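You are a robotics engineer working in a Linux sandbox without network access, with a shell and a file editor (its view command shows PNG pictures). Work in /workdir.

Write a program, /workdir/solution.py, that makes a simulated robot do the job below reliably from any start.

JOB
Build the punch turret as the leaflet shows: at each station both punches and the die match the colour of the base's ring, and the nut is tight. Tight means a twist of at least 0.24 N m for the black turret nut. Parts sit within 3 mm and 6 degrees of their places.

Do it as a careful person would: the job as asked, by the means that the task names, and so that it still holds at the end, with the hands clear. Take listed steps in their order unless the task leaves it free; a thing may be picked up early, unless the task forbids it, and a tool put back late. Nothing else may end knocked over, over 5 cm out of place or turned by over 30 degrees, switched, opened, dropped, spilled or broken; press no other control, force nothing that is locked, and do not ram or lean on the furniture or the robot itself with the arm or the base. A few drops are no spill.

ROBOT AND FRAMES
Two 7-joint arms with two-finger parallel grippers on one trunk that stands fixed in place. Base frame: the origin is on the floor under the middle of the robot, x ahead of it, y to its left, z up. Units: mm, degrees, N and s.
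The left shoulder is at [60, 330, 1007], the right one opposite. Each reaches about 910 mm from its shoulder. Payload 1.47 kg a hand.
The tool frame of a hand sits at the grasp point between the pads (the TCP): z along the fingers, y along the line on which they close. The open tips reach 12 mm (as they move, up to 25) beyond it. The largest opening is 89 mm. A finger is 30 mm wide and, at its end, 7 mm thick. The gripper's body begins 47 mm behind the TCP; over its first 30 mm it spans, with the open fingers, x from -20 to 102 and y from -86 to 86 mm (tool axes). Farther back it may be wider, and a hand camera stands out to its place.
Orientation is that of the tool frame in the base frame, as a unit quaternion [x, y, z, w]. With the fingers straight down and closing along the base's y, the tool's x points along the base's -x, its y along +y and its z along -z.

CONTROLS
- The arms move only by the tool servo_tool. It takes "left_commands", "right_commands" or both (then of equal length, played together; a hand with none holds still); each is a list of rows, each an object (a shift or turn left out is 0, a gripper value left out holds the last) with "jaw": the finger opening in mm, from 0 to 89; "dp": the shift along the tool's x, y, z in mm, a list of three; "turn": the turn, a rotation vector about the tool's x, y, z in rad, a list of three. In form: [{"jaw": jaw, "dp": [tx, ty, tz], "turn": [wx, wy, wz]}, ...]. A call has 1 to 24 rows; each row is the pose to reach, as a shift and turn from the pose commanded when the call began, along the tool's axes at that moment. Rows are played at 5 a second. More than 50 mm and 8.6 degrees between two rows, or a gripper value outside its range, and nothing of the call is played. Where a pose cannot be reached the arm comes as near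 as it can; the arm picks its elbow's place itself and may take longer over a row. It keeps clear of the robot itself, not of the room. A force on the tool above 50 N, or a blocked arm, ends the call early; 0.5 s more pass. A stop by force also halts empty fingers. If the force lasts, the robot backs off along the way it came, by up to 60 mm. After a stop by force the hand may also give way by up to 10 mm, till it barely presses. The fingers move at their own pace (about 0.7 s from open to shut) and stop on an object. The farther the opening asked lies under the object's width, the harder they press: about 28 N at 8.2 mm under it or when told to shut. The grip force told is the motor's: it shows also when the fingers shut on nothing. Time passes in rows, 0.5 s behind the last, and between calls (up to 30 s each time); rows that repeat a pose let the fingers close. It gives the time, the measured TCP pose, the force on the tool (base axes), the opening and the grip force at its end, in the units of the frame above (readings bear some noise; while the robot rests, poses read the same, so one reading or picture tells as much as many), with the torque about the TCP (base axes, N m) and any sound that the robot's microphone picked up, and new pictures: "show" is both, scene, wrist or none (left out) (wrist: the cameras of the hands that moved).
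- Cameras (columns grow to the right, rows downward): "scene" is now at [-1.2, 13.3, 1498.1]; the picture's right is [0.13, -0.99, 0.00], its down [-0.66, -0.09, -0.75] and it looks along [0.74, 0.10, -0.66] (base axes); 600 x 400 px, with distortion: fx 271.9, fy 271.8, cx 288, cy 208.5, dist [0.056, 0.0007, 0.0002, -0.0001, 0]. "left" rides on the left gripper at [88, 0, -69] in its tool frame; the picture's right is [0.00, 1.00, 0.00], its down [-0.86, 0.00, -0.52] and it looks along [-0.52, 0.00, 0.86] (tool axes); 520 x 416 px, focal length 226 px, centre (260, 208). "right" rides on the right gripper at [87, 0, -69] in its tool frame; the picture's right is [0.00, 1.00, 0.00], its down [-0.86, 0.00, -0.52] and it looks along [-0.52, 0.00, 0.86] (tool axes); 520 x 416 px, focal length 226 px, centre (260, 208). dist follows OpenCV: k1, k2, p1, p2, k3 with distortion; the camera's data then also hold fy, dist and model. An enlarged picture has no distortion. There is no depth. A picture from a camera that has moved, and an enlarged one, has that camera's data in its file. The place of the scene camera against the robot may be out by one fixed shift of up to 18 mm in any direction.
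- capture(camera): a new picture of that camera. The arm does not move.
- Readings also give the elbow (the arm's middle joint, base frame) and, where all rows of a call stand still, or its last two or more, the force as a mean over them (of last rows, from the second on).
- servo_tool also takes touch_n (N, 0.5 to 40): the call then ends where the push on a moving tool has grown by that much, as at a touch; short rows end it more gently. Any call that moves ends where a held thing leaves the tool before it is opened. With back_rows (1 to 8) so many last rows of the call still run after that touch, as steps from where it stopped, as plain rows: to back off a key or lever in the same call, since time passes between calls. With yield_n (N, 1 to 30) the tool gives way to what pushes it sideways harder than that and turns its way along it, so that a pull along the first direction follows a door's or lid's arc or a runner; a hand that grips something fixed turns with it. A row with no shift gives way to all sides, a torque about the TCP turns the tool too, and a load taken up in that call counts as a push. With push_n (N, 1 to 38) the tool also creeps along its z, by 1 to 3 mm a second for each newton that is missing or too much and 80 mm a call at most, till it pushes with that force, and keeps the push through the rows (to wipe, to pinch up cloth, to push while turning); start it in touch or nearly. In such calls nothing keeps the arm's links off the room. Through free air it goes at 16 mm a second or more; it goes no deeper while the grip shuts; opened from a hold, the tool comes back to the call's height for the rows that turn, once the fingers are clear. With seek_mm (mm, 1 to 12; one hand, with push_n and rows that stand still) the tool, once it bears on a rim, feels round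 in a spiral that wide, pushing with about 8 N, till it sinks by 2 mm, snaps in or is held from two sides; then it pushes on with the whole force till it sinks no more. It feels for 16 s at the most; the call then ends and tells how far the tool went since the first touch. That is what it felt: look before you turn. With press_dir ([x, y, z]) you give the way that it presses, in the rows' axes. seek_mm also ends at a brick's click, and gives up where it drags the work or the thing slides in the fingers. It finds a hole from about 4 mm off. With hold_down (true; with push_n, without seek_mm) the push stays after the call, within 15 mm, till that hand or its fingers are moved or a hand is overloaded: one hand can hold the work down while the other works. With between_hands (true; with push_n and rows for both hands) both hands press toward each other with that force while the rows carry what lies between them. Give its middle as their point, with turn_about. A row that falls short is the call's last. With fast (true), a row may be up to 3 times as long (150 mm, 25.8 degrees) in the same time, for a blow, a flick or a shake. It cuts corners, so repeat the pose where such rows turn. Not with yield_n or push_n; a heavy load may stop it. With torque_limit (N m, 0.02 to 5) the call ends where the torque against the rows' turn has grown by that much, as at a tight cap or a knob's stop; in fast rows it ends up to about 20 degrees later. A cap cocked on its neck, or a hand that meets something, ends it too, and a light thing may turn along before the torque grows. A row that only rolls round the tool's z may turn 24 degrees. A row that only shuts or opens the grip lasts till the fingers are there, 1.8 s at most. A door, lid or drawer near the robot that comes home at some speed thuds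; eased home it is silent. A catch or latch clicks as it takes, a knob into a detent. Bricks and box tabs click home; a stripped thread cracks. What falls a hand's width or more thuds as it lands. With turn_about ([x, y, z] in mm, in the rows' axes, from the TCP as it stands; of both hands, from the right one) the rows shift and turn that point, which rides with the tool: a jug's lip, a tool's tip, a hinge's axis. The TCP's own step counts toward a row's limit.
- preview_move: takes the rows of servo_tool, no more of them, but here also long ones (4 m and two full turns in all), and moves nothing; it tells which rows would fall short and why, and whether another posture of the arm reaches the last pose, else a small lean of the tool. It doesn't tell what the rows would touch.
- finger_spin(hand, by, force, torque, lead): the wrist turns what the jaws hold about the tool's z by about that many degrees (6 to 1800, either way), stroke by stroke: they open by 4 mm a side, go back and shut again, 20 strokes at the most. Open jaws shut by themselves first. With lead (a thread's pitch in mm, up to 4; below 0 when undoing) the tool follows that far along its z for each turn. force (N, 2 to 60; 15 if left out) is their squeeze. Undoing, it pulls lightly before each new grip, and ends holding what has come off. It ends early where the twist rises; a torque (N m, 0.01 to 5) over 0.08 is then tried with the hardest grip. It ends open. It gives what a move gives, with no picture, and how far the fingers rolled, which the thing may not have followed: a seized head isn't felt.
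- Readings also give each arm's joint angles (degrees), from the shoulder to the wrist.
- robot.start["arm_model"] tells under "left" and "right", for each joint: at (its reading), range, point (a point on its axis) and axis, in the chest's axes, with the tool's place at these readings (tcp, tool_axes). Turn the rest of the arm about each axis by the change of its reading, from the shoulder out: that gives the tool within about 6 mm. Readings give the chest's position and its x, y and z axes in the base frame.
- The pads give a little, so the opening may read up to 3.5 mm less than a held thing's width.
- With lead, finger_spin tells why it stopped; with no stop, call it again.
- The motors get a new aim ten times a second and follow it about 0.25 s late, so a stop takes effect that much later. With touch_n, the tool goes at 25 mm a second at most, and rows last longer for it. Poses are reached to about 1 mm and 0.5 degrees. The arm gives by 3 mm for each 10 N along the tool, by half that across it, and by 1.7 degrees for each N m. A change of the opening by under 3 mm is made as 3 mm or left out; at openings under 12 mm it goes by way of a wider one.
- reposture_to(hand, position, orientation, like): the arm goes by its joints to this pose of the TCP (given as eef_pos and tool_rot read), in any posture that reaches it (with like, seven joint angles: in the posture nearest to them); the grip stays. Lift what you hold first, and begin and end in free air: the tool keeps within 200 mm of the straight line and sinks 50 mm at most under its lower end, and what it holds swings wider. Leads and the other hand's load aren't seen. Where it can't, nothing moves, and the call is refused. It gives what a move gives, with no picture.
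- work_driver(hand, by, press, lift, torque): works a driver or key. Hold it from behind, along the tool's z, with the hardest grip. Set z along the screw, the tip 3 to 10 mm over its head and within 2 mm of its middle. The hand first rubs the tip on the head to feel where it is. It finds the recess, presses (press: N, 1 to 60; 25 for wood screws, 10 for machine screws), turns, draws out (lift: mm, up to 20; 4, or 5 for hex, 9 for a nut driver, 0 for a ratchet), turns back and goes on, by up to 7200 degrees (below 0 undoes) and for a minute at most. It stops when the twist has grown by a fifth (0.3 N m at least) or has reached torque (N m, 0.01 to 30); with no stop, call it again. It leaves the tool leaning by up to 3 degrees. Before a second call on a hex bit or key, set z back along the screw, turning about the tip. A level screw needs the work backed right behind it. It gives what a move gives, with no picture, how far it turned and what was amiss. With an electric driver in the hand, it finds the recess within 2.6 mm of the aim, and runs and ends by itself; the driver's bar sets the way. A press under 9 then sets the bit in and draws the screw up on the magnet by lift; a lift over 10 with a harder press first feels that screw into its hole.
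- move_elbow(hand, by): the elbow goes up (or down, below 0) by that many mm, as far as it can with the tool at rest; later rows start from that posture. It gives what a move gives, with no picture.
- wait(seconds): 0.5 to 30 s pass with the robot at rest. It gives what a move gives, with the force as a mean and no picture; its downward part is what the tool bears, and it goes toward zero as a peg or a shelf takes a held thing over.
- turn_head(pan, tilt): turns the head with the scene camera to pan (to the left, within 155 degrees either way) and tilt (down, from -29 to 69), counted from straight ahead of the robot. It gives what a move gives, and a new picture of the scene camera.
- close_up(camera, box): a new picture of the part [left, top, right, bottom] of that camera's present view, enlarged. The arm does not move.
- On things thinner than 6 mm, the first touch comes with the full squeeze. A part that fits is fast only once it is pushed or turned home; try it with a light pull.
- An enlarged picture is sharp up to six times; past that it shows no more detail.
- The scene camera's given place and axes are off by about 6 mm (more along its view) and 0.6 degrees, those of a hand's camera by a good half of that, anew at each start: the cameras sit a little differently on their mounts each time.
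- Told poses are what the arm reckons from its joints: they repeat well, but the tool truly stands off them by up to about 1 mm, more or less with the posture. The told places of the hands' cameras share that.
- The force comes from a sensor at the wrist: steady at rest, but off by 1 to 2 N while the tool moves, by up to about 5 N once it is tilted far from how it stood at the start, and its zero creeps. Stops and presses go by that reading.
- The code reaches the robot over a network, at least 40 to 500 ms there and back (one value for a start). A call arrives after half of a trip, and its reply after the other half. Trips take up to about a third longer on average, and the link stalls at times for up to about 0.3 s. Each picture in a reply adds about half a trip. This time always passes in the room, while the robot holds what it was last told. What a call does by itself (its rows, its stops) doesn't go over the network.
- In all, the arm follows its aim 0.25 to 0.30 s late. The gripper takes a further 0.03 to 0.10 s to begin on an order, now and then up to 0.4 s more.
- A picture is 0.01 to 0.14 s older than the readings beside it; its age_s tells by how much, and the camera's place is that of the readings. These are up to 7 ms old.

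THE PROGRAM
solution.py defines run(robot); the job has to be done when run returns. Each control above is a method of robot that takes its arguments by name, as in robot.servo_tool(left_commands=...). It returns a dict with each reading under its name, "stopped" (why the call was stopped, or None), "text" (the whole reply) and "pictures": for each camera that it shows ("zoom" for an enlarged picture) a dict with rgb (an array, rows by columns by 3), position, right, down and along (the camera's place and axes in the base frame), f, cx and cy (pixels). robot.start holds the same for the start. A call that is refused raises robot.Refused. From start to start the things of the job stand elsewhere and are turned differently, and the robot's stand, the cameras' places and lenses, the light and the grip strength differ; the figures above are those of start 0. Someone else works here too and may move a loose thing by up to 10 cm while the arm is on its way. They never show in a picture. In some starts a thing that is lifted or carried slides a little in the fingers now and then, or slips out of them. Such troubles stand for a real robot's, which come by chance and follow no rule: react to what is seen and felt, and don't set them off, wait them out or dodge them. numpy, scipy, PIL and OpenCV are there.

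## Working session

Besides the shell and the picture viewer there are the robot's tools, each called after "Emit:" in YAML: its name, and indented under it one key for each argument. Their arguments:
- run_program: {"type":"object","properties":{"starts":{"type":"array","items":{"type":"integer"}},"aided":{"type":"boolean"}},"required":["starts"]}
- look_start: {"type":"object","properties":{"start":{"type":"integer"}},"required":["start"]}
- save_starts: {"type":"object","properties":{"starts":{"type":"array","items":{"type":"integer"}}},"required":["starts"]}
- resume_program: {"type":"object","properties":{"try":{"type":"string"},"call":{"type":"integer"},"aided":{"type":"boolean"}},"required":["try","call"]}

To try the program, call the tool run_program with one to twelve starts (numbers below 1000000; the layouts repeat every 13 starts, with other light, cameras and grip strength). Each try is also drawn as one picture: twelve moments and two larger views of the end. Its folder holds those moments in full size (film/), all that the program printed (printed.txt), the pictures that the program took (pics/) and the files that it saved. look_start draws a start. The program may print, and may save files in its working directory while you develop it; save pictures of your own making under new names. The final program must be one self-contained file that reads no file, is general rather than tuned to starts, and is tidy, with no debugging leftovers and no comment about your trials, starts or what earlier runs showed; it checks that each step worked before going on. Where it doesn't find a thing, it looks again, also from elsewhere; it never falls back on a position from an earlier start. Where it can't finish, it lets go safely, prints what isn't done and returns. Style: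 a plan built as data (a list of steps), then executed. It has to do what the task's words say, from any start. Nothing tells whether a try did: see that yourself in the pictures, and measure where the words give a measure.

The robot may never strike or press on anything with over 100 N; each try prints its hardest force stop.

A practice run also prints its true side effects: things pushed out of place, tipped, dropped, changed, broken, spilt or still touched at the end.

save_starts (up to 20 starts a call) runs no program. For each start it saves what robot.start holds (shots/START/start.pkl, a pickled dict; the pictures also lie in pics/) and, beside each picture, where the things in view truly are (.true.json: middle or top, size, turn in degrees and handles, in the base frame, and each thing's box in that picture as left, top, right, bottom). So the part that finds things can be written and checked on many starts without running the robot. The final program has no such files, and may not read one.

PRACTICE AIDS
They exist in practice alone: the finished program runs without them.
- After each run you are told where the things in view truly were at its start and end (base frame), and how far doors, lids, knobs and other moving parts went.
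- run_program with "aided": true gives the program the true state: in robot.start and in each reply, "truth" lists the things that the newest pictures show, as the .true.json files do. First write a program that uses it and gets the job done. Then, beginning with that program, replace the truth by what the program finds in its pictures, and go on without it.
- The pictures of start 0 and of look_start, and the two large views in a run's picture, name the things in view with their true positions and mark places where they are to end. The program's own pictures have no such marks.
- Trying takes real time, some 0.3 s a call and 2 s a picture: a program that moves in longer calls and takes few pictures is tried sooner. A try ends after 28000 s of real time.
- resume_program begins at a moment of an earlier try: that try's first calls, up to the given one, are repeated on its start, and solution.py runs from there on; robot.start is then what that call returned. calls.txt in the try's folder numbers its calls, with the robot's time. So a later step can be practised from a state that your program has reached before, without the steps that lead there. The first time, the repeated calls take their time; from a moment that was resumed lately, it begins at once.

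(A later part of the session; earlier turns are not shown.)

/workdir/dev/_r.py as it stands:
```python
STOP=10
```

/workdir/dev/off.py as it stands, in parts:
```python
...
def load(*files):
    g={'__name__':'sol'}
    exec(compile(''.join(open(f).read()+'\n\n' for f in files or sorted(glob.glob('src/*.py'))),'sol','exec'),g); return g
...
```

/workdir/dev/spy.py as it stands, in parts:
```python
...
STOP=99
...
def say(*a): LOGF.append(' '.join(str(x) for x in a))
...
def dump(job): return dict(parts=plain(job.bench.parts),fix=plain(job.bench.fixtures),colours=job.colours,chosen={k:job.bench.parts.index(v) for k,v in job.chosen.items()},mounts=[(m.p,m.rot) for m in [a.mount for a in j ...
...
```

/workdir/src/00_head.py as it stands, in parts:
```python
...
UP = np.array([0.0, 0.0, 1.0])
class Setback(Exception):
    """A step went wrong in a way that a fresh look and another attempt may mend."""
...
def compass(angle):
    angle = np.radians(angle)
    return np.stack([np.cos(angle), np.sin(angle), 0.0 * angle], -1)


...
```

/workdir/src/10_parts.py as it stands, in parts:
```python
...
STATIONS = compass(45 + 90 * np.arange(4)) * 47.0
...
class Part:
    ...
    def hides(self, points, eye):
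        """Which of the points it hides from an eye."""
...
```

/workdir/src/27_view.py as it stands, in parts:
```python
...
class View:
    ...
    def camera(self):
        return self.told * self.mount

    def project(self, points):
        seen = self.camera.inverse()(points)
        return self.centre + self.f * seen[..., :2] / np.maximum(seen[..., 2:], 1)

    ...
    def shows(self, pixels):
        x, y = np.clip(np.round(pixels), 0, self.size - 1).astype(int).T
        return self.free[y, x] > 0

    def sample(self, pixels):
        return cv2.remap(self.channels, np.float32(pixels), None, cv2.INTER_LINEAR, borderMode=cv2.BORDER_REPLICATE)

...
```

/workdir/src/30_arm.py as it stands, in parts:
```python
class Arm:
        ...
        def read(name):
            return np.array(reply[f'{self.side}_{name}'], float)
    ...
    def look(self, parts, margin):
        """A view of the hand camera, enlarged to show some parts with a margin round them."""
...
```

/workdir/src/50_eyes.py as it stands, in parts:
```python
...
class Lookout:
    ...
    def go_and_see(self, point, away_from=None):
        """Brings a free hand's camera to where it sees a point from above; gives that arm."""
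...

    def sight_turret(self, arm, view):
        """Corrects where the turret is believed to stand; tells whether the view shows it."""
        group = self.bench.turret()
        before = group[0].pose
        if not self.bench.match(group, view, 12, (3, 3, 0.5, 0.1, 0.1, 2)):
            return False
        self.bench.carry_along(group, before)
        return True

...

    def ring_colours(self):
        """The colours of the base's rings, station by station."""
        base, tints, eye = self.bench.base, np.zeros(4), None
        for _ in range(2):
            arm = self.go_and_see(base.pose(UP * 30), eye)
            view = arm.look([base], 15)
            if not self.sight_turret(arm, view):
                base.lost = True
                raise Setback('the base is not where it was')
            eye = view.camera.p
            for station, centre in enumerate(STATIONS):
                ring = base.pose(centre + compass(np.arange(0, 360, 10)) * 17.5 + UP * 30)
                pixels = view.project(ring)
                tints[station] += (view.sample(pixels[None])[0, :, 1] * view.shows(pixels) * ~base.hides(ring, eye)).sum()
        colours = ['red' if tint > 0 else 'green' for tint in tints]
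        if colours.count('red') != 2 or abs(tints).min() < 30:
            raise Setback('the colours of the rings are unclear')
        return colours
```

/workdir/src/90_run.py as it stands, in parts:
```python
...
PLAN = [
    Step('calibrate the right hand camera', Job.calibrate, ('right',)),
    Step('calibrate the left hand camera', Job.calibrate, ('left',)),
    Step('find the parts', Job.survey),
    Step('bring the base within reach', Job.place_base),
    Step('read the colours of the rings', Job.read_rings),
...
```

```bash
cd /workdir; cat src/70_job.py src/90_run.py
```

```text
BASE_PLACE = Pose([575, 100, BENCH_HEIGHT]).spun(-3)
NUT_PITCH, NUT_TORQUE = 1.5, 0.35


class Job:
    """The actions of the plan.  Each checks its result and raises a Setback where it must be repeated."""

    def __init__(self, robot):
        self.robot, self.bench = robot, Bench()
        self.arms = [Arm(robot, side) for side in ('left', 'right')]
        self.lookout, self.planner = Lookout(robot, self.bench, self.arms), Planner(self.bench, self.arms)
        self.colours, self.chosen = None, {}

    def calibrate(self, side):
        self.lookout.calibrate(next(arm for arm in self.arms if arm.side == side))

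    def survey(self):
        self.lookout.survey()

    def read_rings(self):
        self.find_turret()
        self.colours = self.lookout.ring_colours()

    def withdraw(self):
        self.lookout.park()

    def find_turret(self):
        """Looks for the turret if it has been moved."""
        plate = self.bench.turret()[0]
        if plate.lost:
            before = plate.pose
            self.lookout.search(plate)
            plate.pose = Pose([*plate.pose.p[:2], before.p[2]]).spun(plate.pose.yaw)
            self.bench.carry_along([plate], before)

    def place_base(self):
        """Slides the base by its post to where both hands reach all stations."""
        base = self.bench.base
        self.find_turret()
        for _ in range(5):
            step, twist = (BASE_PLACE.p - base.pose.p) * [1, 1, 0], wrap(BASE_PLACE.yaw - base.pose.yaw, 90)
            if length(step) < 15 and abs(twist) < 5:
                base.pose = Pose(base.pose.p).spun(BASE_PLACE.yaw - twist)
                return
            for share in (1, 0.5):
                goal = base.pose.shifted(step * share).spun(twist * share)
                pick = self.planner.transfer(base, goal, 0, [0])
                if pick:
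                    break
            else:
                raise Setback('no hand can get at the post')
            arm = self.grip(base, pick)
            height, unloaded = arm.aim.p[2], arm.force[2]
            for _ in range(6):
                missing = 11 - (unloaded - arm.force[2])
                if abs(missing) > 1.5:
                    arm.shift(UP * missing / 4)
            arm.move(Pose([*goal.p[:2], base.pose.p[2]]).spun(goal.yaw) * base.pose.inverse() * arm.aim, step=4)
            arm.shift(UP * (height - arm.aim.p[2]))
            self.release(arm)
            base.pose = Pose([*base.pose.p[:2], BENCH_HEIGHT]).spun(base.pose.yaw)
            self.lookout.sight(arm, base, 20, ON_LEVEL)
        raise Setback('the base does not stay in its place')

    def grip(self, part, pick):
        """Closes a hand on a part, looking at it on the way and again just before; gives the arm."""
        arm, planned = pick.arm, part.pose
        slack = STANDING if part.pose.lean < 5 else TUMBLED
        self.lookout.park(but=arm)
        arm.set_jaw(pick.width + 16)
        tool = part.pose * pick.hold
        standoff = UP * 55 + rear_of(tool) * 35 if tool.rot[2, 0] > 0 else UP * 90
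        arm.travel(tool.shifted(standoff), self.bench.columns(), pick.posture)
        arm.rest()
        self.lookout.sight(arm, part, 20, slack)
        if length(part.pose.p - planned.p) > 8:
            raise Setback(f'the {part} has shifted')
        arm.move((part.pose * pick.hold).shifted(UP * 25))
        arm.move(part.pose * pick.hold, touch_n=6)
        self.lookout.sight(arm, part, 12, slack)
        if arm.settle(part.pose * pick.hold, within=0.8) > 3:
            raise Setback(f'something is in the way of the hand at the {part}')
        arm.set_jaw(0)
        if abs(arm.width - pick.width) > 4:
            raise Setback(f'the hand did not close on the {part}')
        grasp = arm.pose.inverse() * part.pose
        centred = grasp.shifted([0, -grasp(UP * pick.hold(PAD_MIDDLE)[2])[1], 0])
        arm.load, arm.grasp, arm.load_width = part, centred, arm.width
        return arm

    def lift(self, arm):
        """Lifts the load straight out of whatever it is in or on."""
        part = arm.load
        if not arm.shift(UP * (self.bench.lift_needed(part, part.pose) + 18), step=12):
            raise Setback(f'the {part} is stuck')

    def lower(self, arm, height):
        """Lowers the load until its foot is at a height or bears on something; gives how far it stays over it."""
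        for _ in range(2):
            if arm.shift(UP * (height - arm.load.pose.p[2]), step=4, touch_n=6) or arm.load.pose.p[2] < height + 4.5:
                break
        return arm.load.pose.p[2] - height

    def release(self, arm):
        """Opens the hand and draws it back."""
        arm.load = None
        arm.set_jaw(arm.width + 8)
        rear = rear_of(arm.pose) * (arm.pose.rot[2, 0] > 0)
        arm.shift(UP * 12 + rear * 12)
        arm.shift(UP * 35 + rear * 35)
        arm.rest()

    def set_aside(self, arm, rest=None):
        """Sets the load down on free bench."""
        part, hold = arm.load, arm.grasp.inverse()
        for pose in [rest] if rest else self.planner.rests(part):
            place = self.planner.place(arm, part, hold, arm.width, pose, 6)
            if place:
                arm.travel(pose.spun(place.spin).shifted(UP * 20) * hold, self.bench.columns(part), place.posture)
                self.lower(arm, pose.p[2] - 4)
                self.release(arm)
                part.lost = True
                return
        raise Setback(f'there is no room to set the {part} down')

    def fetch(self, part, seat):
        """Picks a part up for its seat, first moving it to a better place or attitude if need be; gives the arm."""
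        fall = HANDLING[part.kind].fall
        for _ in range(3):
            if part.lost:
                self.lookout.search(part)
            self.bench.rest_on_level(part)
            flipped = part.pose.lean > 135
            pick, rest = None if flipped else self.planner.transfer(part, seat, fall), None
            for rest in islice(self.planner.rests(part), 0 if pick else 18):
                pick = self.planner.transfer(part, rest, 6, flipped=flipped)
                before, part.pose = part.pose, rest
                onward = pick and self.planner.transfer(part, seat, fall)
                part.pose = before
                if onward:
                    break
            if not pick:
                part.lost = True
                raise Setback(f'no hand can get at the {part}')
            arm = self.grip(part, pick)
            self.lift(arm)
            if not rest:
                return arm
            self.set_aside(arm, rest)
        raise Setback(f'the {part} does not come to rest where it can be taken')

    def insert(self, arm, seat):
        """Brings the load over its seat and lowers it home; seat() gives the seat as it is known by then."""
        bench, part = self.bench, arm.load
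        fall = HANDLING[part.kind].fall
        place = self.planner.place(arm, part, arm.grasp.inverse(), arm.width, seat(), fall)
        if not place:
            self.set_aside(arm)
            raise Setback(f'the {part} cannot be fitted as it was held')
        entry = bench.lift_needed(part, seat())

        def tool(height):
            return seat().spun(place.spin).shifted(UP * height) * arm.grasp.inverse()

        def take_aim():
            arm.rest()
            view = arm.look([bench.turret()[0], part], 12)
            return self.lookout.sight_load(arm, view), self.lookout.sight_turret(arm, view)

        hover, columns = tool(entry + HOVER + 8), bench.columns(part)
        if part.kind in PLATES:
            stages = [tool(15).shifted(rear_of(hover) * back) for back in (175, 200)]
            stages += [stage.shifted(UP * 60) for stage in stages]
        else:
            stages = [hover.shifted(rear_of(hover) * back + UP * up) for back, up in ((55, 10), (20, 20))]
        stages = [stage for stage in stages if gaps(stage(arm.body()), columns).min() > 10
                  and arm.posture(stage, columns)[0] is not None]
        arm.travel((stages + [hover])[0], columns, place.posture)
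        if not take_aim()[1]:
            bench.turret()[0].lost = True
            raise Setback('the turret is not where it was')
        if part.kind in PLATES:
            arm.travel(tool(entry + HOVER + 5), bench.columns(part), place.posture)
        for _ in range(3):
            arm.move(tool(entry + HOVER))
            for _ in range(3):
                if not take_aim()[0]:
                    raise Setback(f'the {part} cannot be made out in the hand')
                miss = length((tool(0)(arm.grasp.p) - part.pose.p)[:2])
                arm.settle(tool(entry + 5), arm.grasp.p)
                if miss < 1.5:
                    break
            drop = self.planner.shortfall(part, tool(0), arm.width) if fall else 0
            if drop > fall:
                raise Setback(f'the {part} has slid too far in the hand')
            if self.seat_load(arm, seat().p[2], drop, entry):
                return place.spin
            self.lift(arm)
        raise Setback(f'the {part} does not go into its seat')

    def seat_load(self, arm, height, drop, entry):
        """Lowers the load to some drop over its seat, feeling for the hole if need be; tells whether it is in."""
        part, spare = arm.load, 0 if drop else 3
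        enough = height + min(drop + 2.5, max(entry - 3, 2.5))
        self.lower(arm, height + drop - spare)
        if part.pose.p[2] > enough:
            arm.servo(3 * [{}], push_n=10, seek_mm=4, press_dir=list(-arm.pose.rot[2]))
            arm.aim = arm.pose
        arm.rest()
        self.lookout.sight_load(arm, arm.look([part], 12))
        return part.pose.p[2] < enough + 1

    def square_load(self, arm, yaw):
        """Turns a plate that is held on the post until its stations line up with those below."""
        part = arm.load
        for _ in range(3):
            twist = wrap(yaw - part.pose.yaw, 90)
            if abs(twist) < 0.4:
                return
            height = part.pose.p[2]
            arm.shift(UP * 4)
            arm.move(part.pose.spun(twist) * part.pose.inverse() * arm.aim)
            self.lower(arm, height - 2)
            self.lookout.sight_load(arm, arm.look([part], 12))

    def is_seated(self, arm, part, seat):
        """Looks whether a part sits where it belongs."""
        view = arm.look([part, self.bench.turret()[0]], 10)
        self.lookout.sight_turret(arm, view)
        if not self.bench.match([part], view, 10, STANDING):
            part.lost = True
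            return False
        miss, twist = part.pose.p - seat().p, wrap(part.pose.yaw - seat().yaw, 90)
        if length(miss[:2]) > 2.5 or abs(miss[2]) > 2.5 or part.pose.lean > 5 or part.kind in PLATES and abs(twist) > 1.2:
            return False
        part.pose = seat().spun(twist) if part.kind in PLATES else seat()
        return True

    def fit(self, kind, station=None):
        """Puts a part of some kind in its place, at a station in the colour of its ring."""
        colour = None if station is None else self.colours[station]
        spares = [part for part in self.bench.parts if (part.kind, part.colour) == (kind, colour) and not part.fitted]
        part = self.chosen.setdefault((kind, station), min(spares, key=lambda part: (part.lost, part.pose.p[1])))
        seat = partial(self.bench.seat, kind, station)
        self.find_turret()
        arm = next((arm for arm in self.arms if arm.load), None)
        if not arm and part.lost:
            self.lookout.search(part)
        if not arm and length(part.pose.p - seat().p) < 4:
            viewer = self.lookout.go_and_see(part.pose(UP * part.height))
            part.fitted = bool(viewer) and self.is_seated(viewer, part, seat)
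        if not part.fitted:
            arm = arm or self.fetch(part, seat())
            self.insert(arm, seat)
            if kind in PLATES:
                self.square_load(arm, seat().yaw)
            self.release(arm)
            part.pose = Pose([*part.pose.p[:2], seat().p[2]], part.pose.rot)
            part.fitted = self.is_seated(arm, part, seat)
        if not part.fitted:
            raise Setback(f'the {part} does not sit right')

    def tighten(self):
        """Spins the nut down onto the guide until it takes the torque."""
        bench, nut = self.bench, self.bench.plate('nut')
        guide = bench.plate('guide')
        down = guide.pose.p[2] + guide.height

        def tool(arm):
            return Pose([*guide.pose.p[:2], nut.pose.p[2] + 29], attitude(bearing(guide.pose.p - arm.kin.shoulder), 0))
        arm = min(self.arms, key=lambda arm: arm.posture(tool(arm), bench.columns())[1])
        self.lookout.park(but=arm)
        arm.set_jaw(55)
        aside = rear_of(tool(arm)) * 55 + UP * 10
        if length(arm.pose.p - tool(arm).p) > 15:
            arm.travel(tool(arm).shifted(aside), bench.columns())
        tight = False
        for _ in range(6):
            arm.move(tool(arm), touch_n=6)
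            arm.settle(tool(arm))
            arm.note(self.robot.finger_spin(hand=arm.side, by=900, force=20, torque=NUT_TORQUE))
            arm.aim, tight = arm.pose, 'torque' in arm.stopped
            arm.set_jaw(55)
            self.lookout.sight(arm, nut, 10, (0.5, 0.5, 5, 1, 1, 1))
            if tight:
                break
        arm.shift(aside)
        if not tight or nut.pose.p[2] > down + 2:
            raise Setback('the nut is not down tight')

    def recover(self):
        """Brings the hands into free air after a setback."""
        for arm in self.arms:
            if length(arm.pose.p - arm.home().p) < 15:
                continue
            arm.rest()
            if arm.load is self.bench.base:
                self.release(arm)
            elif arm.load:
                self.lift(arm)
            else:
                if arm.width < 40:
                    arm.set_jaw(45)
                arm.shift(UP * 45, touch_n=10)

    def let_go(self):
        """Sets down whatever is held, and clears the hands."""
        for arm in self.arms:
            if arm.load:
                self.set_aside(arm)
        self.withdraw()
Step = namedtuple('Step', 'title action arguments', defaults=[()])
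STATION_NAMES = ('far left', 'near left', 'near right', 'far right')
ATTEMPTS = 8


def at_stations(kind, order):
    return [Step(f'fit the {kind} at the {STATION_NAMES[station]}', Job.fit, (kind, station)) for station in order]


PLAN = [
    Step('calibrate the right hand camera', Job.calibrate, ('right',)),
    Step('calibrate the left hand camera', Job.calibrate, ('left',)),
    Step('find the parts', Job.survey),
    Step('bring the base within reach', Job.place_base),
    Step('read the colours of the rings', Job.read_rings),
    *at_stations('lower punch', (3, 1, 2, 0)),
    Step('fit the die table', Job.fit, ('die table',)),
    *at_stations('die', (3, 1, 2, 0)),
    Step('fit the spacer', Job.fit, ('spacer',)),
    Step('fit the guide', Job.fit, ('guide',)),
    Step('put the nut on', Job.fit, ('nut',)),
    Step('tighten the nut', Job.tighten),
    *at_stations('upper punch', (0, 3, 1, 2)),
    Step('withdraw the hands', Job.withdraw),
]


def attempt(job, action, *arguments):
    """Carries an action out; tells whether it worked."""
    try:
        action(job, *arguments)
        return True
    except (Setback, job.robot.Refused) as setback:
        print(f'Setback: {setback}')
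        return False


def carry_out(job, step):
    for _ in range(ATTEMPTS):
        if attempt(job, step.action, *step.arguments):
            return True
        attempt(job, Job.recover)
    return False


def run(robot):
    job = Job(robot)
    for number, step in enumerate(PLAN):
        if not carry_out(job, step):
            attempt(job, Job.let_go)
            print('Not done:', '; '.join(step.title for step in PLAN[number:]))
            return
    print('The turret is built.')
```

```bash
cd /workdir; cat dev/spy.py dev/mk.sh dev/res.py dev/ims.py; ls runs/019_start1; ls runs/019_start1/pics | tail -30
```

```text
# development wrapper: logs, overlays, state for resuming
import pickle,time,traceback,base64,zlib
STATE=None
STOP=99
NAMES={'turret base':'base','silver die table':'die table','blue punch guide':'guide','brass turret spacer':'spacer'}
LOGF=[]; IMS=[]; FAILS=[]; SPY=None
def say(*a): LOGF.append(' '.join(str(x) for x in a))
def true_parts(T):
    for t in T or []:
        n=t['name']; k,c=(NAMES[n],None) if n in NAMES else ('nut',None) if 'nut' in n else (n.split(' ',1)[-1],n.split()[0])
        yield k,c,t
def err(part):
    C=[t for k,c,t in true_parts(SPY.truth) if (k,c)==(part.kind,part.colour)]
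    if not C: return ''
    t=min(C,key=lambda t:length(t['centre']-part.middle))
    return f"err{(part.middle-t['centre']).round(1)} tilt{t['tilt']}"+(f" dyaw{wrap(part.pose.yaw-t['yaw'],90):.1f}" if part.kind in PLATES else '')
class Spy:
    def __init__(s,r): s.r=r; s.start=r.start; s.Refused=r.Refused; s.n=0; s.t=0; s.truth=None
    def __getattr__(s,n):
        def f(**k):
            s.n+=1
            try: r=getattr(s.r,n)(**k)
            except s.Refused as e: say('   refused',n,str(e)[:80]); raise
            s.t=r.get('time',s.t)
            if 'truth' in r and n in('capture','close_up'): s.truth=r['truth']
            side=k.get('hand') or ('left' if 'left_commands' in k else 'right'); extra=r['text'].split('head pan')[-1].split('\n')[1:] if n in('finger_spin','servo_tool') else []
            extra=[l for l in extra if l.strip() and not l.startswith(('truth','picture','pics'))]
            if r.get('stopped') or n=='finger_spin' or 'seek_mm' in k or 'sound' in r['text']: say(f'   #{s.n} {n}',np.round(r[side+'_eef_pos'],1),'F',r[side+'_contact_force'],'w',r[side+'_gripper_width'],(r['stopped'] or '')[:70],' | '.join(extra)[:260] if n=='finger_spin' or 'seek_mm' in k or 'sound' in r['text'] else '')
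            return r
        return f
_vi=View.__init__
def vi(s,picture,mount,reduce=1.0,tool=None,jaw=0): _vi(s,picture,mount,reduce,tool,jaw); s.raw=(picture,reduce,tool,jaw); s.no=SPY.n if SPY else 0
View.__init__=vi
def overlay(v,parts,others,text):
    W,H=390,312; rgb=v.raw[0]['rgb']; s=W/v.size[0]; im=np.zeros((H,W,3),np.uint8); r=cv2.resize(rgb[...,::-1],(W,int(W*rgb.shape[0]/rgb.shape[1])),interpolation=cv2.INTER_AREA)[:H]; im[:len(r)]=r
    P,pl,w,f=v.measure(parts,others,.9)
    if len(P):
        miss=(pl*(P-v.camera.p)).sum(1); g=max(.3,.5*v.pixel_size(parts[0].middle))
        for u,ok in zip((v.project(P)+.5)*s-.5,f&(abs(miss)<2*g)): cv2.circle(im,(int(u[0]*8),int(u[1]*8)),7,(0,255,255) if ok else (255,60,0),-1,cv2.LINE_AA,3)
    cv2.putText(im,text,(4,14),0,.45,(0,0,0),3); cv2.putText(im,text,(4,14),0,.45,(255,255,255),1); IMS.append(cv2.imencode('.jpg',im)[1])
def plain(parts): return [(p.kind,p.colour,p.pose and p.pose.p,p.pose and p.pose.rot,p.fitted,p.lost) for p in parts]
def keep(tag,views,bench,parts,extra=None): FAILS.append(dict(tag=tag,no=len(IMS)-1,views=[(v.raw[0],v.raw[1],v.raw[2] and (v.raw[2].p,v.raw[2].rot),v.raw[3],(v.mount.p,v.mount.rot)) for v in views],parts=plain(bench.parts),fixtures=plain(bench.fixtures),idx=[bench.parts.index(p) if p in bench.parts else None for p in parts],own=plain(parts),truth=SPY.truth,extra=extra))
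_align=align; LAST=[None]
def align(parts,views,others,slack,window): sc=_align(parts,views,others,slack,window); LAST[0]=(sc,parts,others); return sc
_match=Bench.match
def match(s,parts,view,*a,**k):
    p0=parts[0].pose; own=plain(parts); ok=_match(s,parts,view,*a,**k); sc,cp,oth=LAST[0]; c=cp[0]
    say(f'  [{len(IMS)}] #{view.no} {c} {sc:.2f}','' if ok else 'NO','d',(c.pose.p-p0.p).round(1),f'lean{c.pose.lean:.1f}',f'yaw{c.pose.yaw:.1f}' if c.kind in PLATES else '',err(c)); overlay(view,cp,oth,f'{len(IMS)} {c} {sc:.2f}')
    if sc<.72 and len(FAILS)<60: keep('match',[view],s,parts,(own,a))
    return ok
Bench.match=match
_hunt=Bench.hunt
def hunt(s,part,views,spots,poses,reach,holder=None):
    F=_hunt(s,part,views,spots,poses,reach,holder)
    if not holder:
        say(f'  [{len(IMS)}] hunt {part}',[(round(float(a),2),part.at(b).middle.round().tolist(),round(b.lean)) for a,b in F[:3]],[(t['centre'],t['tilt']) for k,c,t in true_parts(SPY.truth) if (k,c)==(part.kind,part.colour)])
        g=part.at(F[0][1] if F else part.pose); overlay(most_central(views,g.middle),[g],s.things(part),f'{len(IMS)} hunt {part}')
        if len(FAILS)<80: keep('hunt',views,s,[part],(spots,reach))
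    elif not F or F[0][0]<.6: say('  weak stock',part,F and F[0][0])
    return F
Bench.hunt=hunt
def wrapm(cls,name,after):
    f=getattr(cls,name)
    def g(s,*a,**k): r=f(s,*a,**k); after(s,r,*a,**k); return r
    setattr(cls,name,g)
wrapm(Lookout,'calibrate',lambda s,r,arm:say('  mount',arm.mount.p.round(1),turn_of(arm.mount.rot).round(2),err(s.bench.base)))
wrapm(Job,'grip',lambda s,r,part,pick:say(f'  grip {r.side} w{r.width} h{bearing(r.pose.axis):.0f} c{pick.cost:.1f}',np.degrees(r.joints).round().astype(int)))
wrapm(Job,'seat_load',lambda s,r,arm,h,drop,entry:say(f'  seated {r} over {arm.load.pose.p[2]-h:.1f} drop {drop:.1f} h{bearing(arm.pose.axis):.0f}'))
def attempt(job,action,*arguments):
    try: action(job,*arguments); return True
    except (Setback,job.robot.Refused) as e: say(f'SETBACK #{SPY.n} t{SPY.t:.0f}',e); print('Setback',e); return False
def dump(job): return dict(parts=plain(job.bench.parts),fix=plain(job.bench.fixtures),colours=job.colours,chosen={k:job.bench.parts.index(v) for k,v in job.chosen.items()},mounts=[(m.p,m.rot) for m in [a.mount for a in job.arms]+[job.lookout.mount]],n=SPY.n)
def restore(job,d):
    for p,(k,c,P,R,f,l) in zip(job.bench.parts,d['parts']): p.pose=None if P is None else Pose(P,R); p.fitted,p.lost=f,l
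    job.bench.fixtures=[Part(k,c,Pose(P,R)) for k,c,P,R,f,l in d['fix']]; job.colours=d['colours']; job.chosen={k:job.bench.parts[v] for k,v in d['chosen'].items()}
    job.arms[0].mount,job.arms[1].mount,job.lookout.mount=[Pose(*m) for m in d['mounts']]
def hook(job,number): pass
def run(robot):
    global SPY
    np.set_printoptions(suppress=True,linewidth=200); SPY=robot=Spy(robot); first=0; states={}; t0=time.time()
    if STATE:
        first,d=pickle.loads(zlib.decompress(base64.b64decode(STATE))); SPY.n=d['n']; robot.start['pictures']={s:robot.capture(camera=s)['pictures'][s] for s in('left','right')}
        if 'left_eef_pos' not in robot.start: robot.start.update({k:v for k,v in robot.wait(seconds=.5).items() if k!='pictures'})
    job=Job(robot)
    if STATE: restore(job,d)
    try:
        for number,step in list(enumerate(PLAN))[first:STOP]:
            states[number]=dump(job); say(f'== {number} {step.title} #{SPY.n} t{SPY.t:.0f} real{time.time()-t0:.0f}'); hook(job,number)
            if not carry_out(job,step): print('NOT DONE from',step.title); attempt(job,Job.let_go); break
        else: print('built')
    except Exception as e: say(traceback.format_exc()); print('CRASH',repr(e))
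    finally:
        states['end']=dump(job); open('log.txt','w').write('\n'.join(LOGF)+'\n'); pickle.dump(IMS,open('ims.pkl','wb')); pickle.dump(FAILS,open('fails.pkl','wb')); pickle.dump(states,open('states.pkl','wb'))
python3 - "$@" <<'P'
import glob,sys
open('solution.py','w').write('\n\n'.join(open(f).read() for f in sorted(glob.glob('src/*.py'))+sys.argv[1:]))
P
# python3 dev/res.py RUN STEP [STOP] [extra files]: builds a resuming solution.py
import sys,pickle,base64,zlib,os
d=pickle.load(open(f'runs/{sys.argv[1]}/states.pkl','rb'))[int(sys.argv[2])]
open('dev/_r.py','w').write(f"STATE={base64.b64encode(zlib.compress(pickle.dumps((int(sys.argv[2]),d))))!r}\nSTOP={sys.argv[3] if len(sys.argv)>3 else 99}\n")
os.system('sh dev/mk.sh dev/spy.py dev/_r.py '+' '.join(sys.argv[4:])); print('resume at call',d['n'])
import sys,pickle,cv2,numpy as np
I=pickle.load(open(f'runs/{sys.argv[1]}/ims.pkl','rb')); ims=[cv2.imdecode(I[int(i)],1) for i in sys.argv[2:]]; cols=min(4,len(ims))
while len(ims)%cols: ims.append(np.zeros_like(ims[0]))
cv2.imwrite('dev/a.png',np.vstack([np.hstack(ims[i:i+cols]) for i in range(0,len(ims),cols)]))
calls.txt
fails.pkl
film
film.png
ims.pkl
log.txt
pics
printed.txt
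solution.py
states.pkl
107_zoom.json
107_zoom.png
114_zoom.json
114_zoom.png
117_zoom.json
117_zoom.png
123_zoom.json
123_zoom.png
126_zoom.json
126_zoom.png
132_zoom.json
132_zoom.png
135_zoom.json
135_zoom.png
141_zoom.json
141_zoom.png
144_zoom.json
144_zoom.png
150_zoom.json
150_zoom.png
153_zoom.json
153_zoom.png
159_zoom.json
159_zoom.png
162_zoom.json
162_zoom.png
168_zoom.json
168_zoom.png
171_zoom.json
171_zoom.png
```

```bash
cd /workdir; python3 dev/ims.py 019_start1 14 15 16 17; head -20 runs/019_start1/calls.txt; sed -n 80,95p runs/019_start1/calls.txt | cut -c1-200
```

```text
1 3.5 s reposture_to
2 6.8 s reposture_to
3 6.9 s capture
4 7.1 s close_up
5 7.2 s close_up
6 7.4 s close_up
7 7.5 s close_up
8 12.4 s reposture_to
9 13.6 s wait
10 13.7 s close_up
11 16.3 s reposture_to
12 18.9 s reposture_to
13 20.6 s reposture_to
14 21.6 s wait
15 21.7 s close_up
16 23.8 s reposture_to
17 26.4 s reposture_to
18 30.5 s reposture_to
19 31.6 s wait
20 31.7 s close_up
80 116.7 s servo_tool
81 117.8 s wait
82 117.9 s close_up
83 121.0 s reposture_to
84 122.2 s wait
85 122.2 s close_up
86 124.1 s reposture_to
87 125.3 s wait
88 125.5 s close_up
89 126.7 s wait
90 127.8 s servo_tool
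91 130.2 s servo_tool
92 131.8 s reposture_to
93 132.9 s wait
94 133.0 s close_up
95 134.8 s reposture_to
```

View /workdir/dev/a.png

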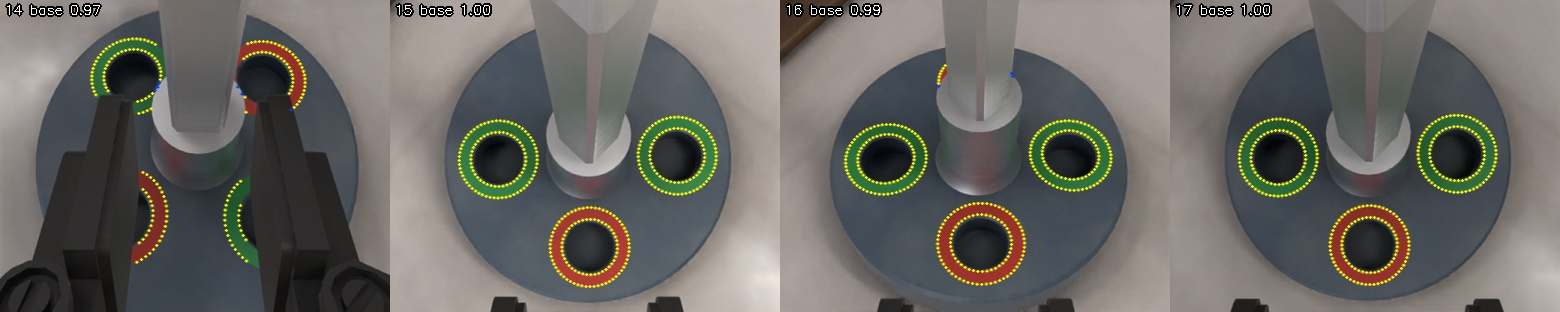

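```bash
cd /workdir; python3 - <<'P'
s=open('src/50_eyes.py').read()
i=s.index('    def ring_colours')
s=s[:i]+'''    def ring_colours(self):
        """The colours of the base's rings, station by station."""
        base, tints = self.bench.base, np.zeros(4)
        centres = STATIONS + UP * base.shape.solids[0][2]
        for _ in centres:
            arm = self.go_and_see(base.pose(centres[np.argmin(abs(tints))]))
            view = arm.look([base], 15)
            if not self.sight_turret(view):
                base.lost = True
                raise Setback('the base is not where it was')
            for station, centre in enumerate(centres):
                ring = base.pose(centre + compass(np.arange(0, 360, 10)) * 17.5)
                pixels = view.project(ring)
                seen = view.shows(pixels) & ~base.hides(ring, view.camera.p)
                tints[station] += view.sample(pixels[None])[0, seen, 1].sum()
            if abs(tints).min() > 60 and (tints > 0).sum() == 2:
                return ['red' if tint > 0 else 'green' for tint in tints]
        raise Setback('the colours of the rings are unclear')
'''
s=s.replace('def sight_turret(self, arm, view)','def sight_turret(self, view)')
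open('src/50_eyes.py','w').write(s)
s=open('src/70_job.py').read()
s=s.replace('sight_turret(arm, view)','sight_turret(view)')
open('src/70_job.py','w').write(s)
P
python3 dev/res.py 019_start1 4 10
```

```text
resume at call 82
```

Emit:
resume_program:
  try: "019_start1"
  call: 82
  aided: true

```text
start 1: the program ran to its end; ended at 343 s after 181 calls; force stops 0; side effects: none; picture: runs/020_start1/film.png
truly, at the start (base frame, mm): turret base middle [584.0, 91.0, 998.0], turned -103.0 degrees; silver die table middle [544.0, 332.0, 924.0], turned -87.0 degrees; blue punch guide middle [714.0, 342.0, 918.0], turned -87.0 degrees; brass turret spacer middle [851.0, 310.0, 921.0], turned -87.0 degrees; green lower punch middle [554.0, -94.0, 943.0], turned -78.0 degrees; green die middle [481.0, -110.0, 909.0], turned -78.0 degrees; green upper punch middle [637.0, -76.0, 945.0], turned -78.0 degrees; red lower punch middle [580.0, -215.0, 943.0], turned -78.0 degrees; red die middle [506.0, -231.0, 909.0], turned -78.0 degrees; red upper punch middle [663.0, -198.0, 945.0], turned -78.0 degrees; green lower punch middle [567.0, -155.0, 943.0], turned -78.0 degrees; green die middle [494.0, -170.0, 909.0], turned -78.0 degrees; green upper punch middle [650.0, -137.0, 945.0], turned -78.0 degrees; red lower punch middle [593.0, -276.0, 943.0], turned -78.0 degrees; red die middle [519.0, -292.0, 909.0], turned -78.0 degrees; red upper punch middle [676.0, -258.0, 945.0], turned -78.0 degrees
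truly, at the end (base frame, mm): turret base middle [577.0, 97.0, 998.0], turned -94.0 degrees; silver die table middle [576.0, 96.0, 993.0], turned 176.0 degrees; blue punch guide middle [714.0, 342.0, 918.0], turned -87.0 degrees; green lower punch middle [546.0, 132.0, 949.0], turned -88.0 degrees; green die middle [481.0, -110.0, 909.0], turned -78.0 degrees; green upper punch middle [637.0, -76.0, 945.0], turned -78.0 degrees; red lower punch middle [612.0, 127.0, 949.0], turned -148.0 degrees; red die middle [506.0, -231.0, 909.0], turned -78.0 degrees; red upper punch middle [663.0, -198.0, 945.0], turned -78.0 degrees; green die middle [494.0, -170.0, 909.0], turned -78.0 degrees; green upper punch middle [650.0, -137.0, 945.0], turned -78.0 degrees; red lower punch middle [541.0, 66.0, 949.0], turned -46.0 degrees; red die middle [519.0, -292.0, 909.0], turned -78.0 degrees; red upper punch middle [676.0, -258.0, 945.0], turned -78.0 degrees; turret parts board middle [679.0, 340.0, 895.0], turned -87.0 degrees; punch and die board middle [573.0, -185.0, 915.0], turned -78.0 degrees
built
```

```bash
cd /workdir; cat runs/020_start1/log.txt
```

```text
== 4 read the colours of the rings #84 t0 real2
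  [0] #87 base 1.00  d [0.  0.3 0.1] lean0.1 yaw-4.1 err[0.3 0.7 2. ] tilt0 dyaw-0.1
== 5 fit the lower punch at the far right #87 t120 real7
  [1] #92 green lower punch 0.81  d [-2.   2.2  4.5] lean0.3  err[-0.8  0.6  4.5] tilt0
  [2] #95 green lower punch 0.76  d [ 0.3  0.3 -2. ] lean0.2  err[-0.2  1.   2.5] tilt0
  grip right w18.7 h20 c10.0 [ 27   1  -9 154  -3 -35   2]
   refused reposture_to it found no way there; nothing moved
  [3] #106 green lower punch 0.88  d [0.2 0.4 0.8] lean0.5  err[0.3 0.3 3.1] tilt0
  [4] #106 base 0.99  d [-0.3 -0.3  0.1] lean0.1 yaw-4.2 err[0.  0.5 2.1] tilt0 dyaw-0.2
  [5] #109 green lower punch 0.91  d [-0.4 -0.3  0.3] lean0.3  err[-0.4  0.9  3.6] tilt0
  [6] #109 base 1.00  d [-0.   0.1  0.1] lean0.1 yaw-4.2 err[-0.   0.6  2.3] tilt0 dyaw-0.2
   #115 servo_tool [603.7  48.9 967.7] F [0.1, -0.3, -0.1] w 18.7 stopped in row 6 (right hand): the force on the tool changed by as muc 
  [7] #117 green lower punch 0.96  d [ 0.2  0.  -0.1] lean0.2  err[0.6 0.2 3.5] tilt0
  seated True over 1.2 drop 0.0 h71
  [8] #122 base 0.99  d [ 0.2 -0.  -0.3] lean0.1 yaw-4.2 err[0.1 0.6 2. ] tilt0 dyaw-0.2
  [9] #122 green lower punch 0.83  d [-0.3 -0.6  1.5] lean0.1  err[ 0.2 -0.5  3.8] tilt0
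== 6 fit the lower punch at the near left #122 t160 real90
  [10] #128 green lower punch 0.84  d [-1.5  1.4  3.7] lean0.2  err[-0.  -0.4  3.7] tilt0
  [11] #131 green lower punch 0.77  d [-0.  -0.3 -1.4] lean0.5  err[ 0.2 -1.   2.3] tilt0
  grip left w18.7 h-39 c2.8 [ 42  18   0 130   6 -28  -4]
  [12] #142 green lower punch 0.81  d [ 0.2 -0.6  2. ] lean0.7  err[-0.2 -0.8  4.3] tilt1
  [13] #142 base 1.00  d [ 0.2 -1.2  0.3] lean0.1 yaw-4.3 err[ 0.1 -0.9  2.3] tilt0 dyaw-0.3
  [14] #145 green lower punch 0.93  d [-0.2 -0.2 -0.5] lean0.2  err[ 0.7 -0.7  3.5] tilt0
  [15] #145 base 1.00  d [ 0.1 -0.2  0.2] lean0.2 yaw-4.3 err[ 0.1 -1.1  2.5] tilt0 dyaw-0.3
   #151 servo_tool [537.7 143.3 968.6] F [1.6, 0.1, 0.1] w 18.7 stopped in row 7 (left hand): the force on the tool changed by as much 
  [16] #153 green lower punch 0.92  d [ 0.2  0.4 -0.4] lean0.2  err[ 0.8 -1.2  3.4] tilt0
  seated True over 1.0 drop 0.0 h-49
  [17] #158 base 0.99  d [ 0.1  0.2 -0.2] lean0.2 yaw-4.3 err[ 0.1 -1.   2.3] tilt0 dyaw-0.3
  [18] #158 green lower punch 0.83  d [-0.3  0.4  1.1] lean0.3  err[0.4 0.1 3.6] tilt0
== 7 fit the lower punch at the near right #158 t203 real172
  [19] #164 red lower punch 0.82  d [-1.6  3.3  4. ] lean0.2  err[-0.8  0.7  4.1] tilt0
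  [20] #167 red lower punch 0.74  d [ 0.3  0.2 -2.5] lean0.4  err[-0.2  0.9  1.6] tilt0
  grip right w18.7 h10 c2.6 [  4   1  -5 154 -15 -36   7]
  [21] #177 red lower punch 0.85  d [0.3 0.7 1.6] lean0.6  err[0.2 0.7 3.2] tilt0
  [22] #177 base 0.97  d [-0.4  1.2 -0.3] lean0.2 yaw-4.2 err[-0.3  0.2  2. ] tilt0 dyaw-0.2
  [23] #180 red lower punch 0.92  d [-0.2 -0.2 -0.8] lean0.3  err[-0.2  0.2  2.1] tilt0
  [24] #180 base 0.97  d [ 0.  -0.   0.2] lean0.2 yaw-4.1 err[-0.3  0.2  2.2] tilt0 dyaw-0.1
  [25] #188 red lower punch 0.81  d [-0.9 -0.5  1.8] lean0.5  err[-0.3  1.   4.1] tilt1
  seated True over 2.1 drop 0.0 h41
  [26] #193 base 0.98  d [ 0.1  0.2 -0.3] lean0.2 yaw-4.2 err[-0.2  0.4  1.9] tilt0 dyaw-0.2
  [27] #193 red lower punch 0.82  d [-0.1 -0.3  1. ] lean0.2  err[-0.6  0.5  3.1] tilt0
== 8 fit the lower punch at the far left #193 t244 real251
  [28] #200 red lower punch 0.84  d [-1.2  2.1  3.8] lean0.2  err[-0.1 -0.7  3.8] tilt0
  [29] #203 red lower punch 0.75  d [-0.  -0.3 -2.5] lean0.7  err[ 0.1 -1.4  1.3] tilt0
  grip left w18.7 h-50 c6.1 [ 36  33  11 105  -2 -17  -6]
  [30] #210 red lower punch 0.76  d [-0.3 -0.6  1.2] lean0.5  err[-0.1 -0.8  2.3] tilt1
  [31] #210 base 0.98  d [-0.1 -1.3 -0.1] lean0.3 yaw-4.3 err[-0.4 -0.9  1.8] tilt0 dyaw-0.3
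  [32] #213 red lower punch 0.79  d [0.7 0.7 1. ] lean0.5  err[ 0.6 -0.8  4. ] tilt0
  [33] #213 base 0.99  d [0.3 0.2 0.3] lean0.3 yaw-4.3 err[-0.1 -0.7  2.1] tilt0 dyaw-0.3
   #216 servo_tool [619.  138.  967.6] F [1.2, -0.6, -0.2] w 18.7 stopped in row 7 (left hand): the force on the tool changed by as much 
   #217 servo_tool [619.  138.1 967.6] F [1.5, -0.9, 0.2] w 18.7 stopped in row 2 (left hand): the force on the tool changed by as much 
  [34] #219 red lower punch 0.86  d [ 0.1 -0.4 -0.3] lean0.5  err[-0.2 -0.6  3.6] tilt0
  seated True over 1.2 drop 0.0 h-119
  [35] #224 base 0.99  d [ 0.  -0.1 -0.3] lean0.3 yaw-4.3 err[-0.2 -0.8  1.9] tilt0 dyaw-0.3
  [36] #224 red lower punch 0.80  d [0.  0.6 1. ] lean0.4  err[ 0.9 -0.1  3.4] tilt0
== 9 fit the die table #224 t288 real331
  [37] #230 die table 0.88  d [-1.9 -0.7  1.2] lean0.4 yaw3.1 err[ 0.3 -0.9  1.8] tilt0 dyaw0.1
  [38] #233 die table 0.92  d [ 0.3  0.7 -0.3] lean0.2 yaw3.0 err[ 0.4 -0.3  1.5] tilt0 dyaw-0.0
  grip left w35.3 h74 c6.4 [ 28   4  -9 121 -49  67 117]
  [39] #241 die table 0.88  d [ 0.4 -1.  -0. ] lean0.2 yaw-93.8 err[ 0.4 -0.9  1.1] tilt0 dyaw0.2
  [40] #241 base 0.95  d [ 0.2 -0.9 -0.2] lean0.3 yaw-4.3 err[ 0.1 -1.7  1.7] tilt0 dyaw-0.3
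  [41] #246 die table 0.66  d [ 0.5  0.5 -1.9] lean0.9 yaw-96.2 err[ 0.6 -0.6  1.7] tilt0 dyaw1.8
  [42] #246 base 0.00 NO d [0. 0. 0.] lean0.3 yaw-4.3 err[ 0.1 -1.7  1.7] tilt0 dyaw-0.3
   #251 servo_tool [ 569.4  100.7 1033.2] F [2.0, -0.5, -9.3] w 34.7 stopped in row 13 (left hand): the force on the tool changed by as muc 
  [43] #254 die table 0.89  d [-0.2  0.3 -0.2] lean0.5 yaw-96.1 err[ 0.2 -0.9  1. ] tilt0 dyaw-0.1
  seated True over -0.2 drop 0.0 h-23
  [44] #258 die table 0.89  d [-0.1  0.3 -0.2] lean0.6 yaw-94.6 err[ 0.8 -1.   0.9] tilt1 dyaw-0.6
  [45] #263 base 0.00 NO d [0. 0. 0.] lean0.3 yaw-4.3 err[ 0.1 -1.7  1.7] tilt0 dyaw-0.3
  [46] #263 die table 0.91  d [-0.2 -0.  -0.6] lean0.5 yaw-94.6 err[ 0.8 -0.2  1.6] tilt0 dyaw-0.6
```

```bash
cd /workdir; python3 - <<'P'
s=open('dev/spy.py').read()
s=s.replace("states['end']=dump(job);","states['end']=states[min(STOP,len(PLAN))]=dump(job);")
open('dev/spy.py','w').write(s)
import pickle
d=pickle.load(open('runs/020_start1/states.pkl','rb')); d[10]=d['end']; pickle.dump(d,open('runs/020_start1/states.pkl','wb'))
P
python3 dev/res.py 020_start1 10 99; tail -3 runs/020_start1/calls.txt
```

```text
resume at call 263
260 341.6 s servo_tool
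261 342.6 s wait
262 342.7 s close_up
```

```bash
cd /workdir; python3 - <<'P'
s=open('dev/spy.py').read()
s=s.replace("except s.Refused as e: say(","except s.Refused as e: s.n-=1; say(")
open('dev/spy.py','w').write(s)
import pickle
d=pickle.load(open('runs/020_start1/states.pkl','rb'))
for k in (6,7,8,9,10): d[k]['n']-=1
pickle.dump(d,open('runs/020_start1/states.pkl','wb'))
P
python3 dev/res.py 020_start1 10 99
```

```text
resume at call 262
```

Emit:
resume_program:
  try: "020_start1"
  call: 262
  aided: true

```text
start 1: the program ran to its end; ended at 934 s after 336 calls; force stops 0; side effects: none; picture: runs/021_start1/film.png
truly, at the start (base frame, mm): turret base middle [584.0, 91.0, 998.0], turned -103.0 degrees; silver die table middle [544.0, 332.0, 924.0], turned -87.0 degrees; blue punch guide middle [714.0, 342.0, 918.0], turned -87.0 degrees; brass turret spacer middle [851.0, 310.0, 921.0], turned -87.0 degrees; green lower punch middle [554.0, -94.0, 943.0], turned -78.0 degrees; green die middle [481.0, -110.0, 909.0], turned -78.0 degrees; green upper punch middle [637.0, -76.0, 945.0], turned -78.0 degrees; red lower punch middle [580.0, -215.0, 943.0], turned -78.0 degrees; red die middle [506.0, -231.0, 909.0], turned -78.0 degrees; red upper punch middle [663.0, -198.0, 945.0], turned -78.0 degrees; green lower punch middle [567.0, -155.0, 943.0], turned -78.0 degrees; green die middle [494.0, -170.0, 909.0], turned -78.0 degrees; green upper punch middle [650.0, -137.0, 945.0], turned -78.0 degrees; red lower punch middle [593.0, -276.0, 943.0], turned -78.0 degrees; red die middle [519.0, -292.0, 909.0], turned -78.0 degrees; red upper punch middle [676.0, -258.0, 945.0], turned -78.0 degrees
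truly, at the end (base frame, mm): turret base middle [577.0, 97.0, 998.0], turned -94.0 degrees; silver die table middle [577.0, 97.0, 993.0], turned 176.0 degrees; blue punch guide middle [577.0, 97.0, 1078.0], turned -94.0 degrees; brass turret spacer middle [577.0, 97.0, 1039.0], turned -101.0 degrees; green lower punch middle [546.0, 133.0, 949.0], turned -87.0 degrees; green die middle [546.0, 133.0, 992.0], turned -78.0 degrees; green upper punch middle [637.0, -76.0, 945.0], turned -78.0 degrees; red lower punch middle [612.0, 127.0, 949.0], turned -150.0 degrees; red die middle [612.0, 127.0, 992.0], turned -131.0 degrees; red upper punch middle [663.0, -198.0, 945.0], turned -78.0 degrees; green lower punch middle [608.0, 62.0, 949.0], turned -32.0 degrees; green die middle [608.0, 62.0, 992.0], turned 105.0 degrees; green upper punch middle [650.0, -137.0, 945.0], turned -78.0 degrees; red lower punch middle [542.0, 67.0, 949.0], turned -46.0 degrees; red die middle [542.0, 66.0, 992.0], turned -98.0 degrees; red upper punch middle [676.0, -258.0, 945.0], turned -78.0 degrees
Setback the nut slipped out of the left hand
Setback the nut is not where it was
Setback the nut is not where it was
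Setback the nut is not where it was
Setback the nut is not where it was
Setback the nut is not where it was
Setback the nut is not where it was
Setback the nut is not where it was
Setback the nut is not where it was
NOT DONE from tighten the nut
```

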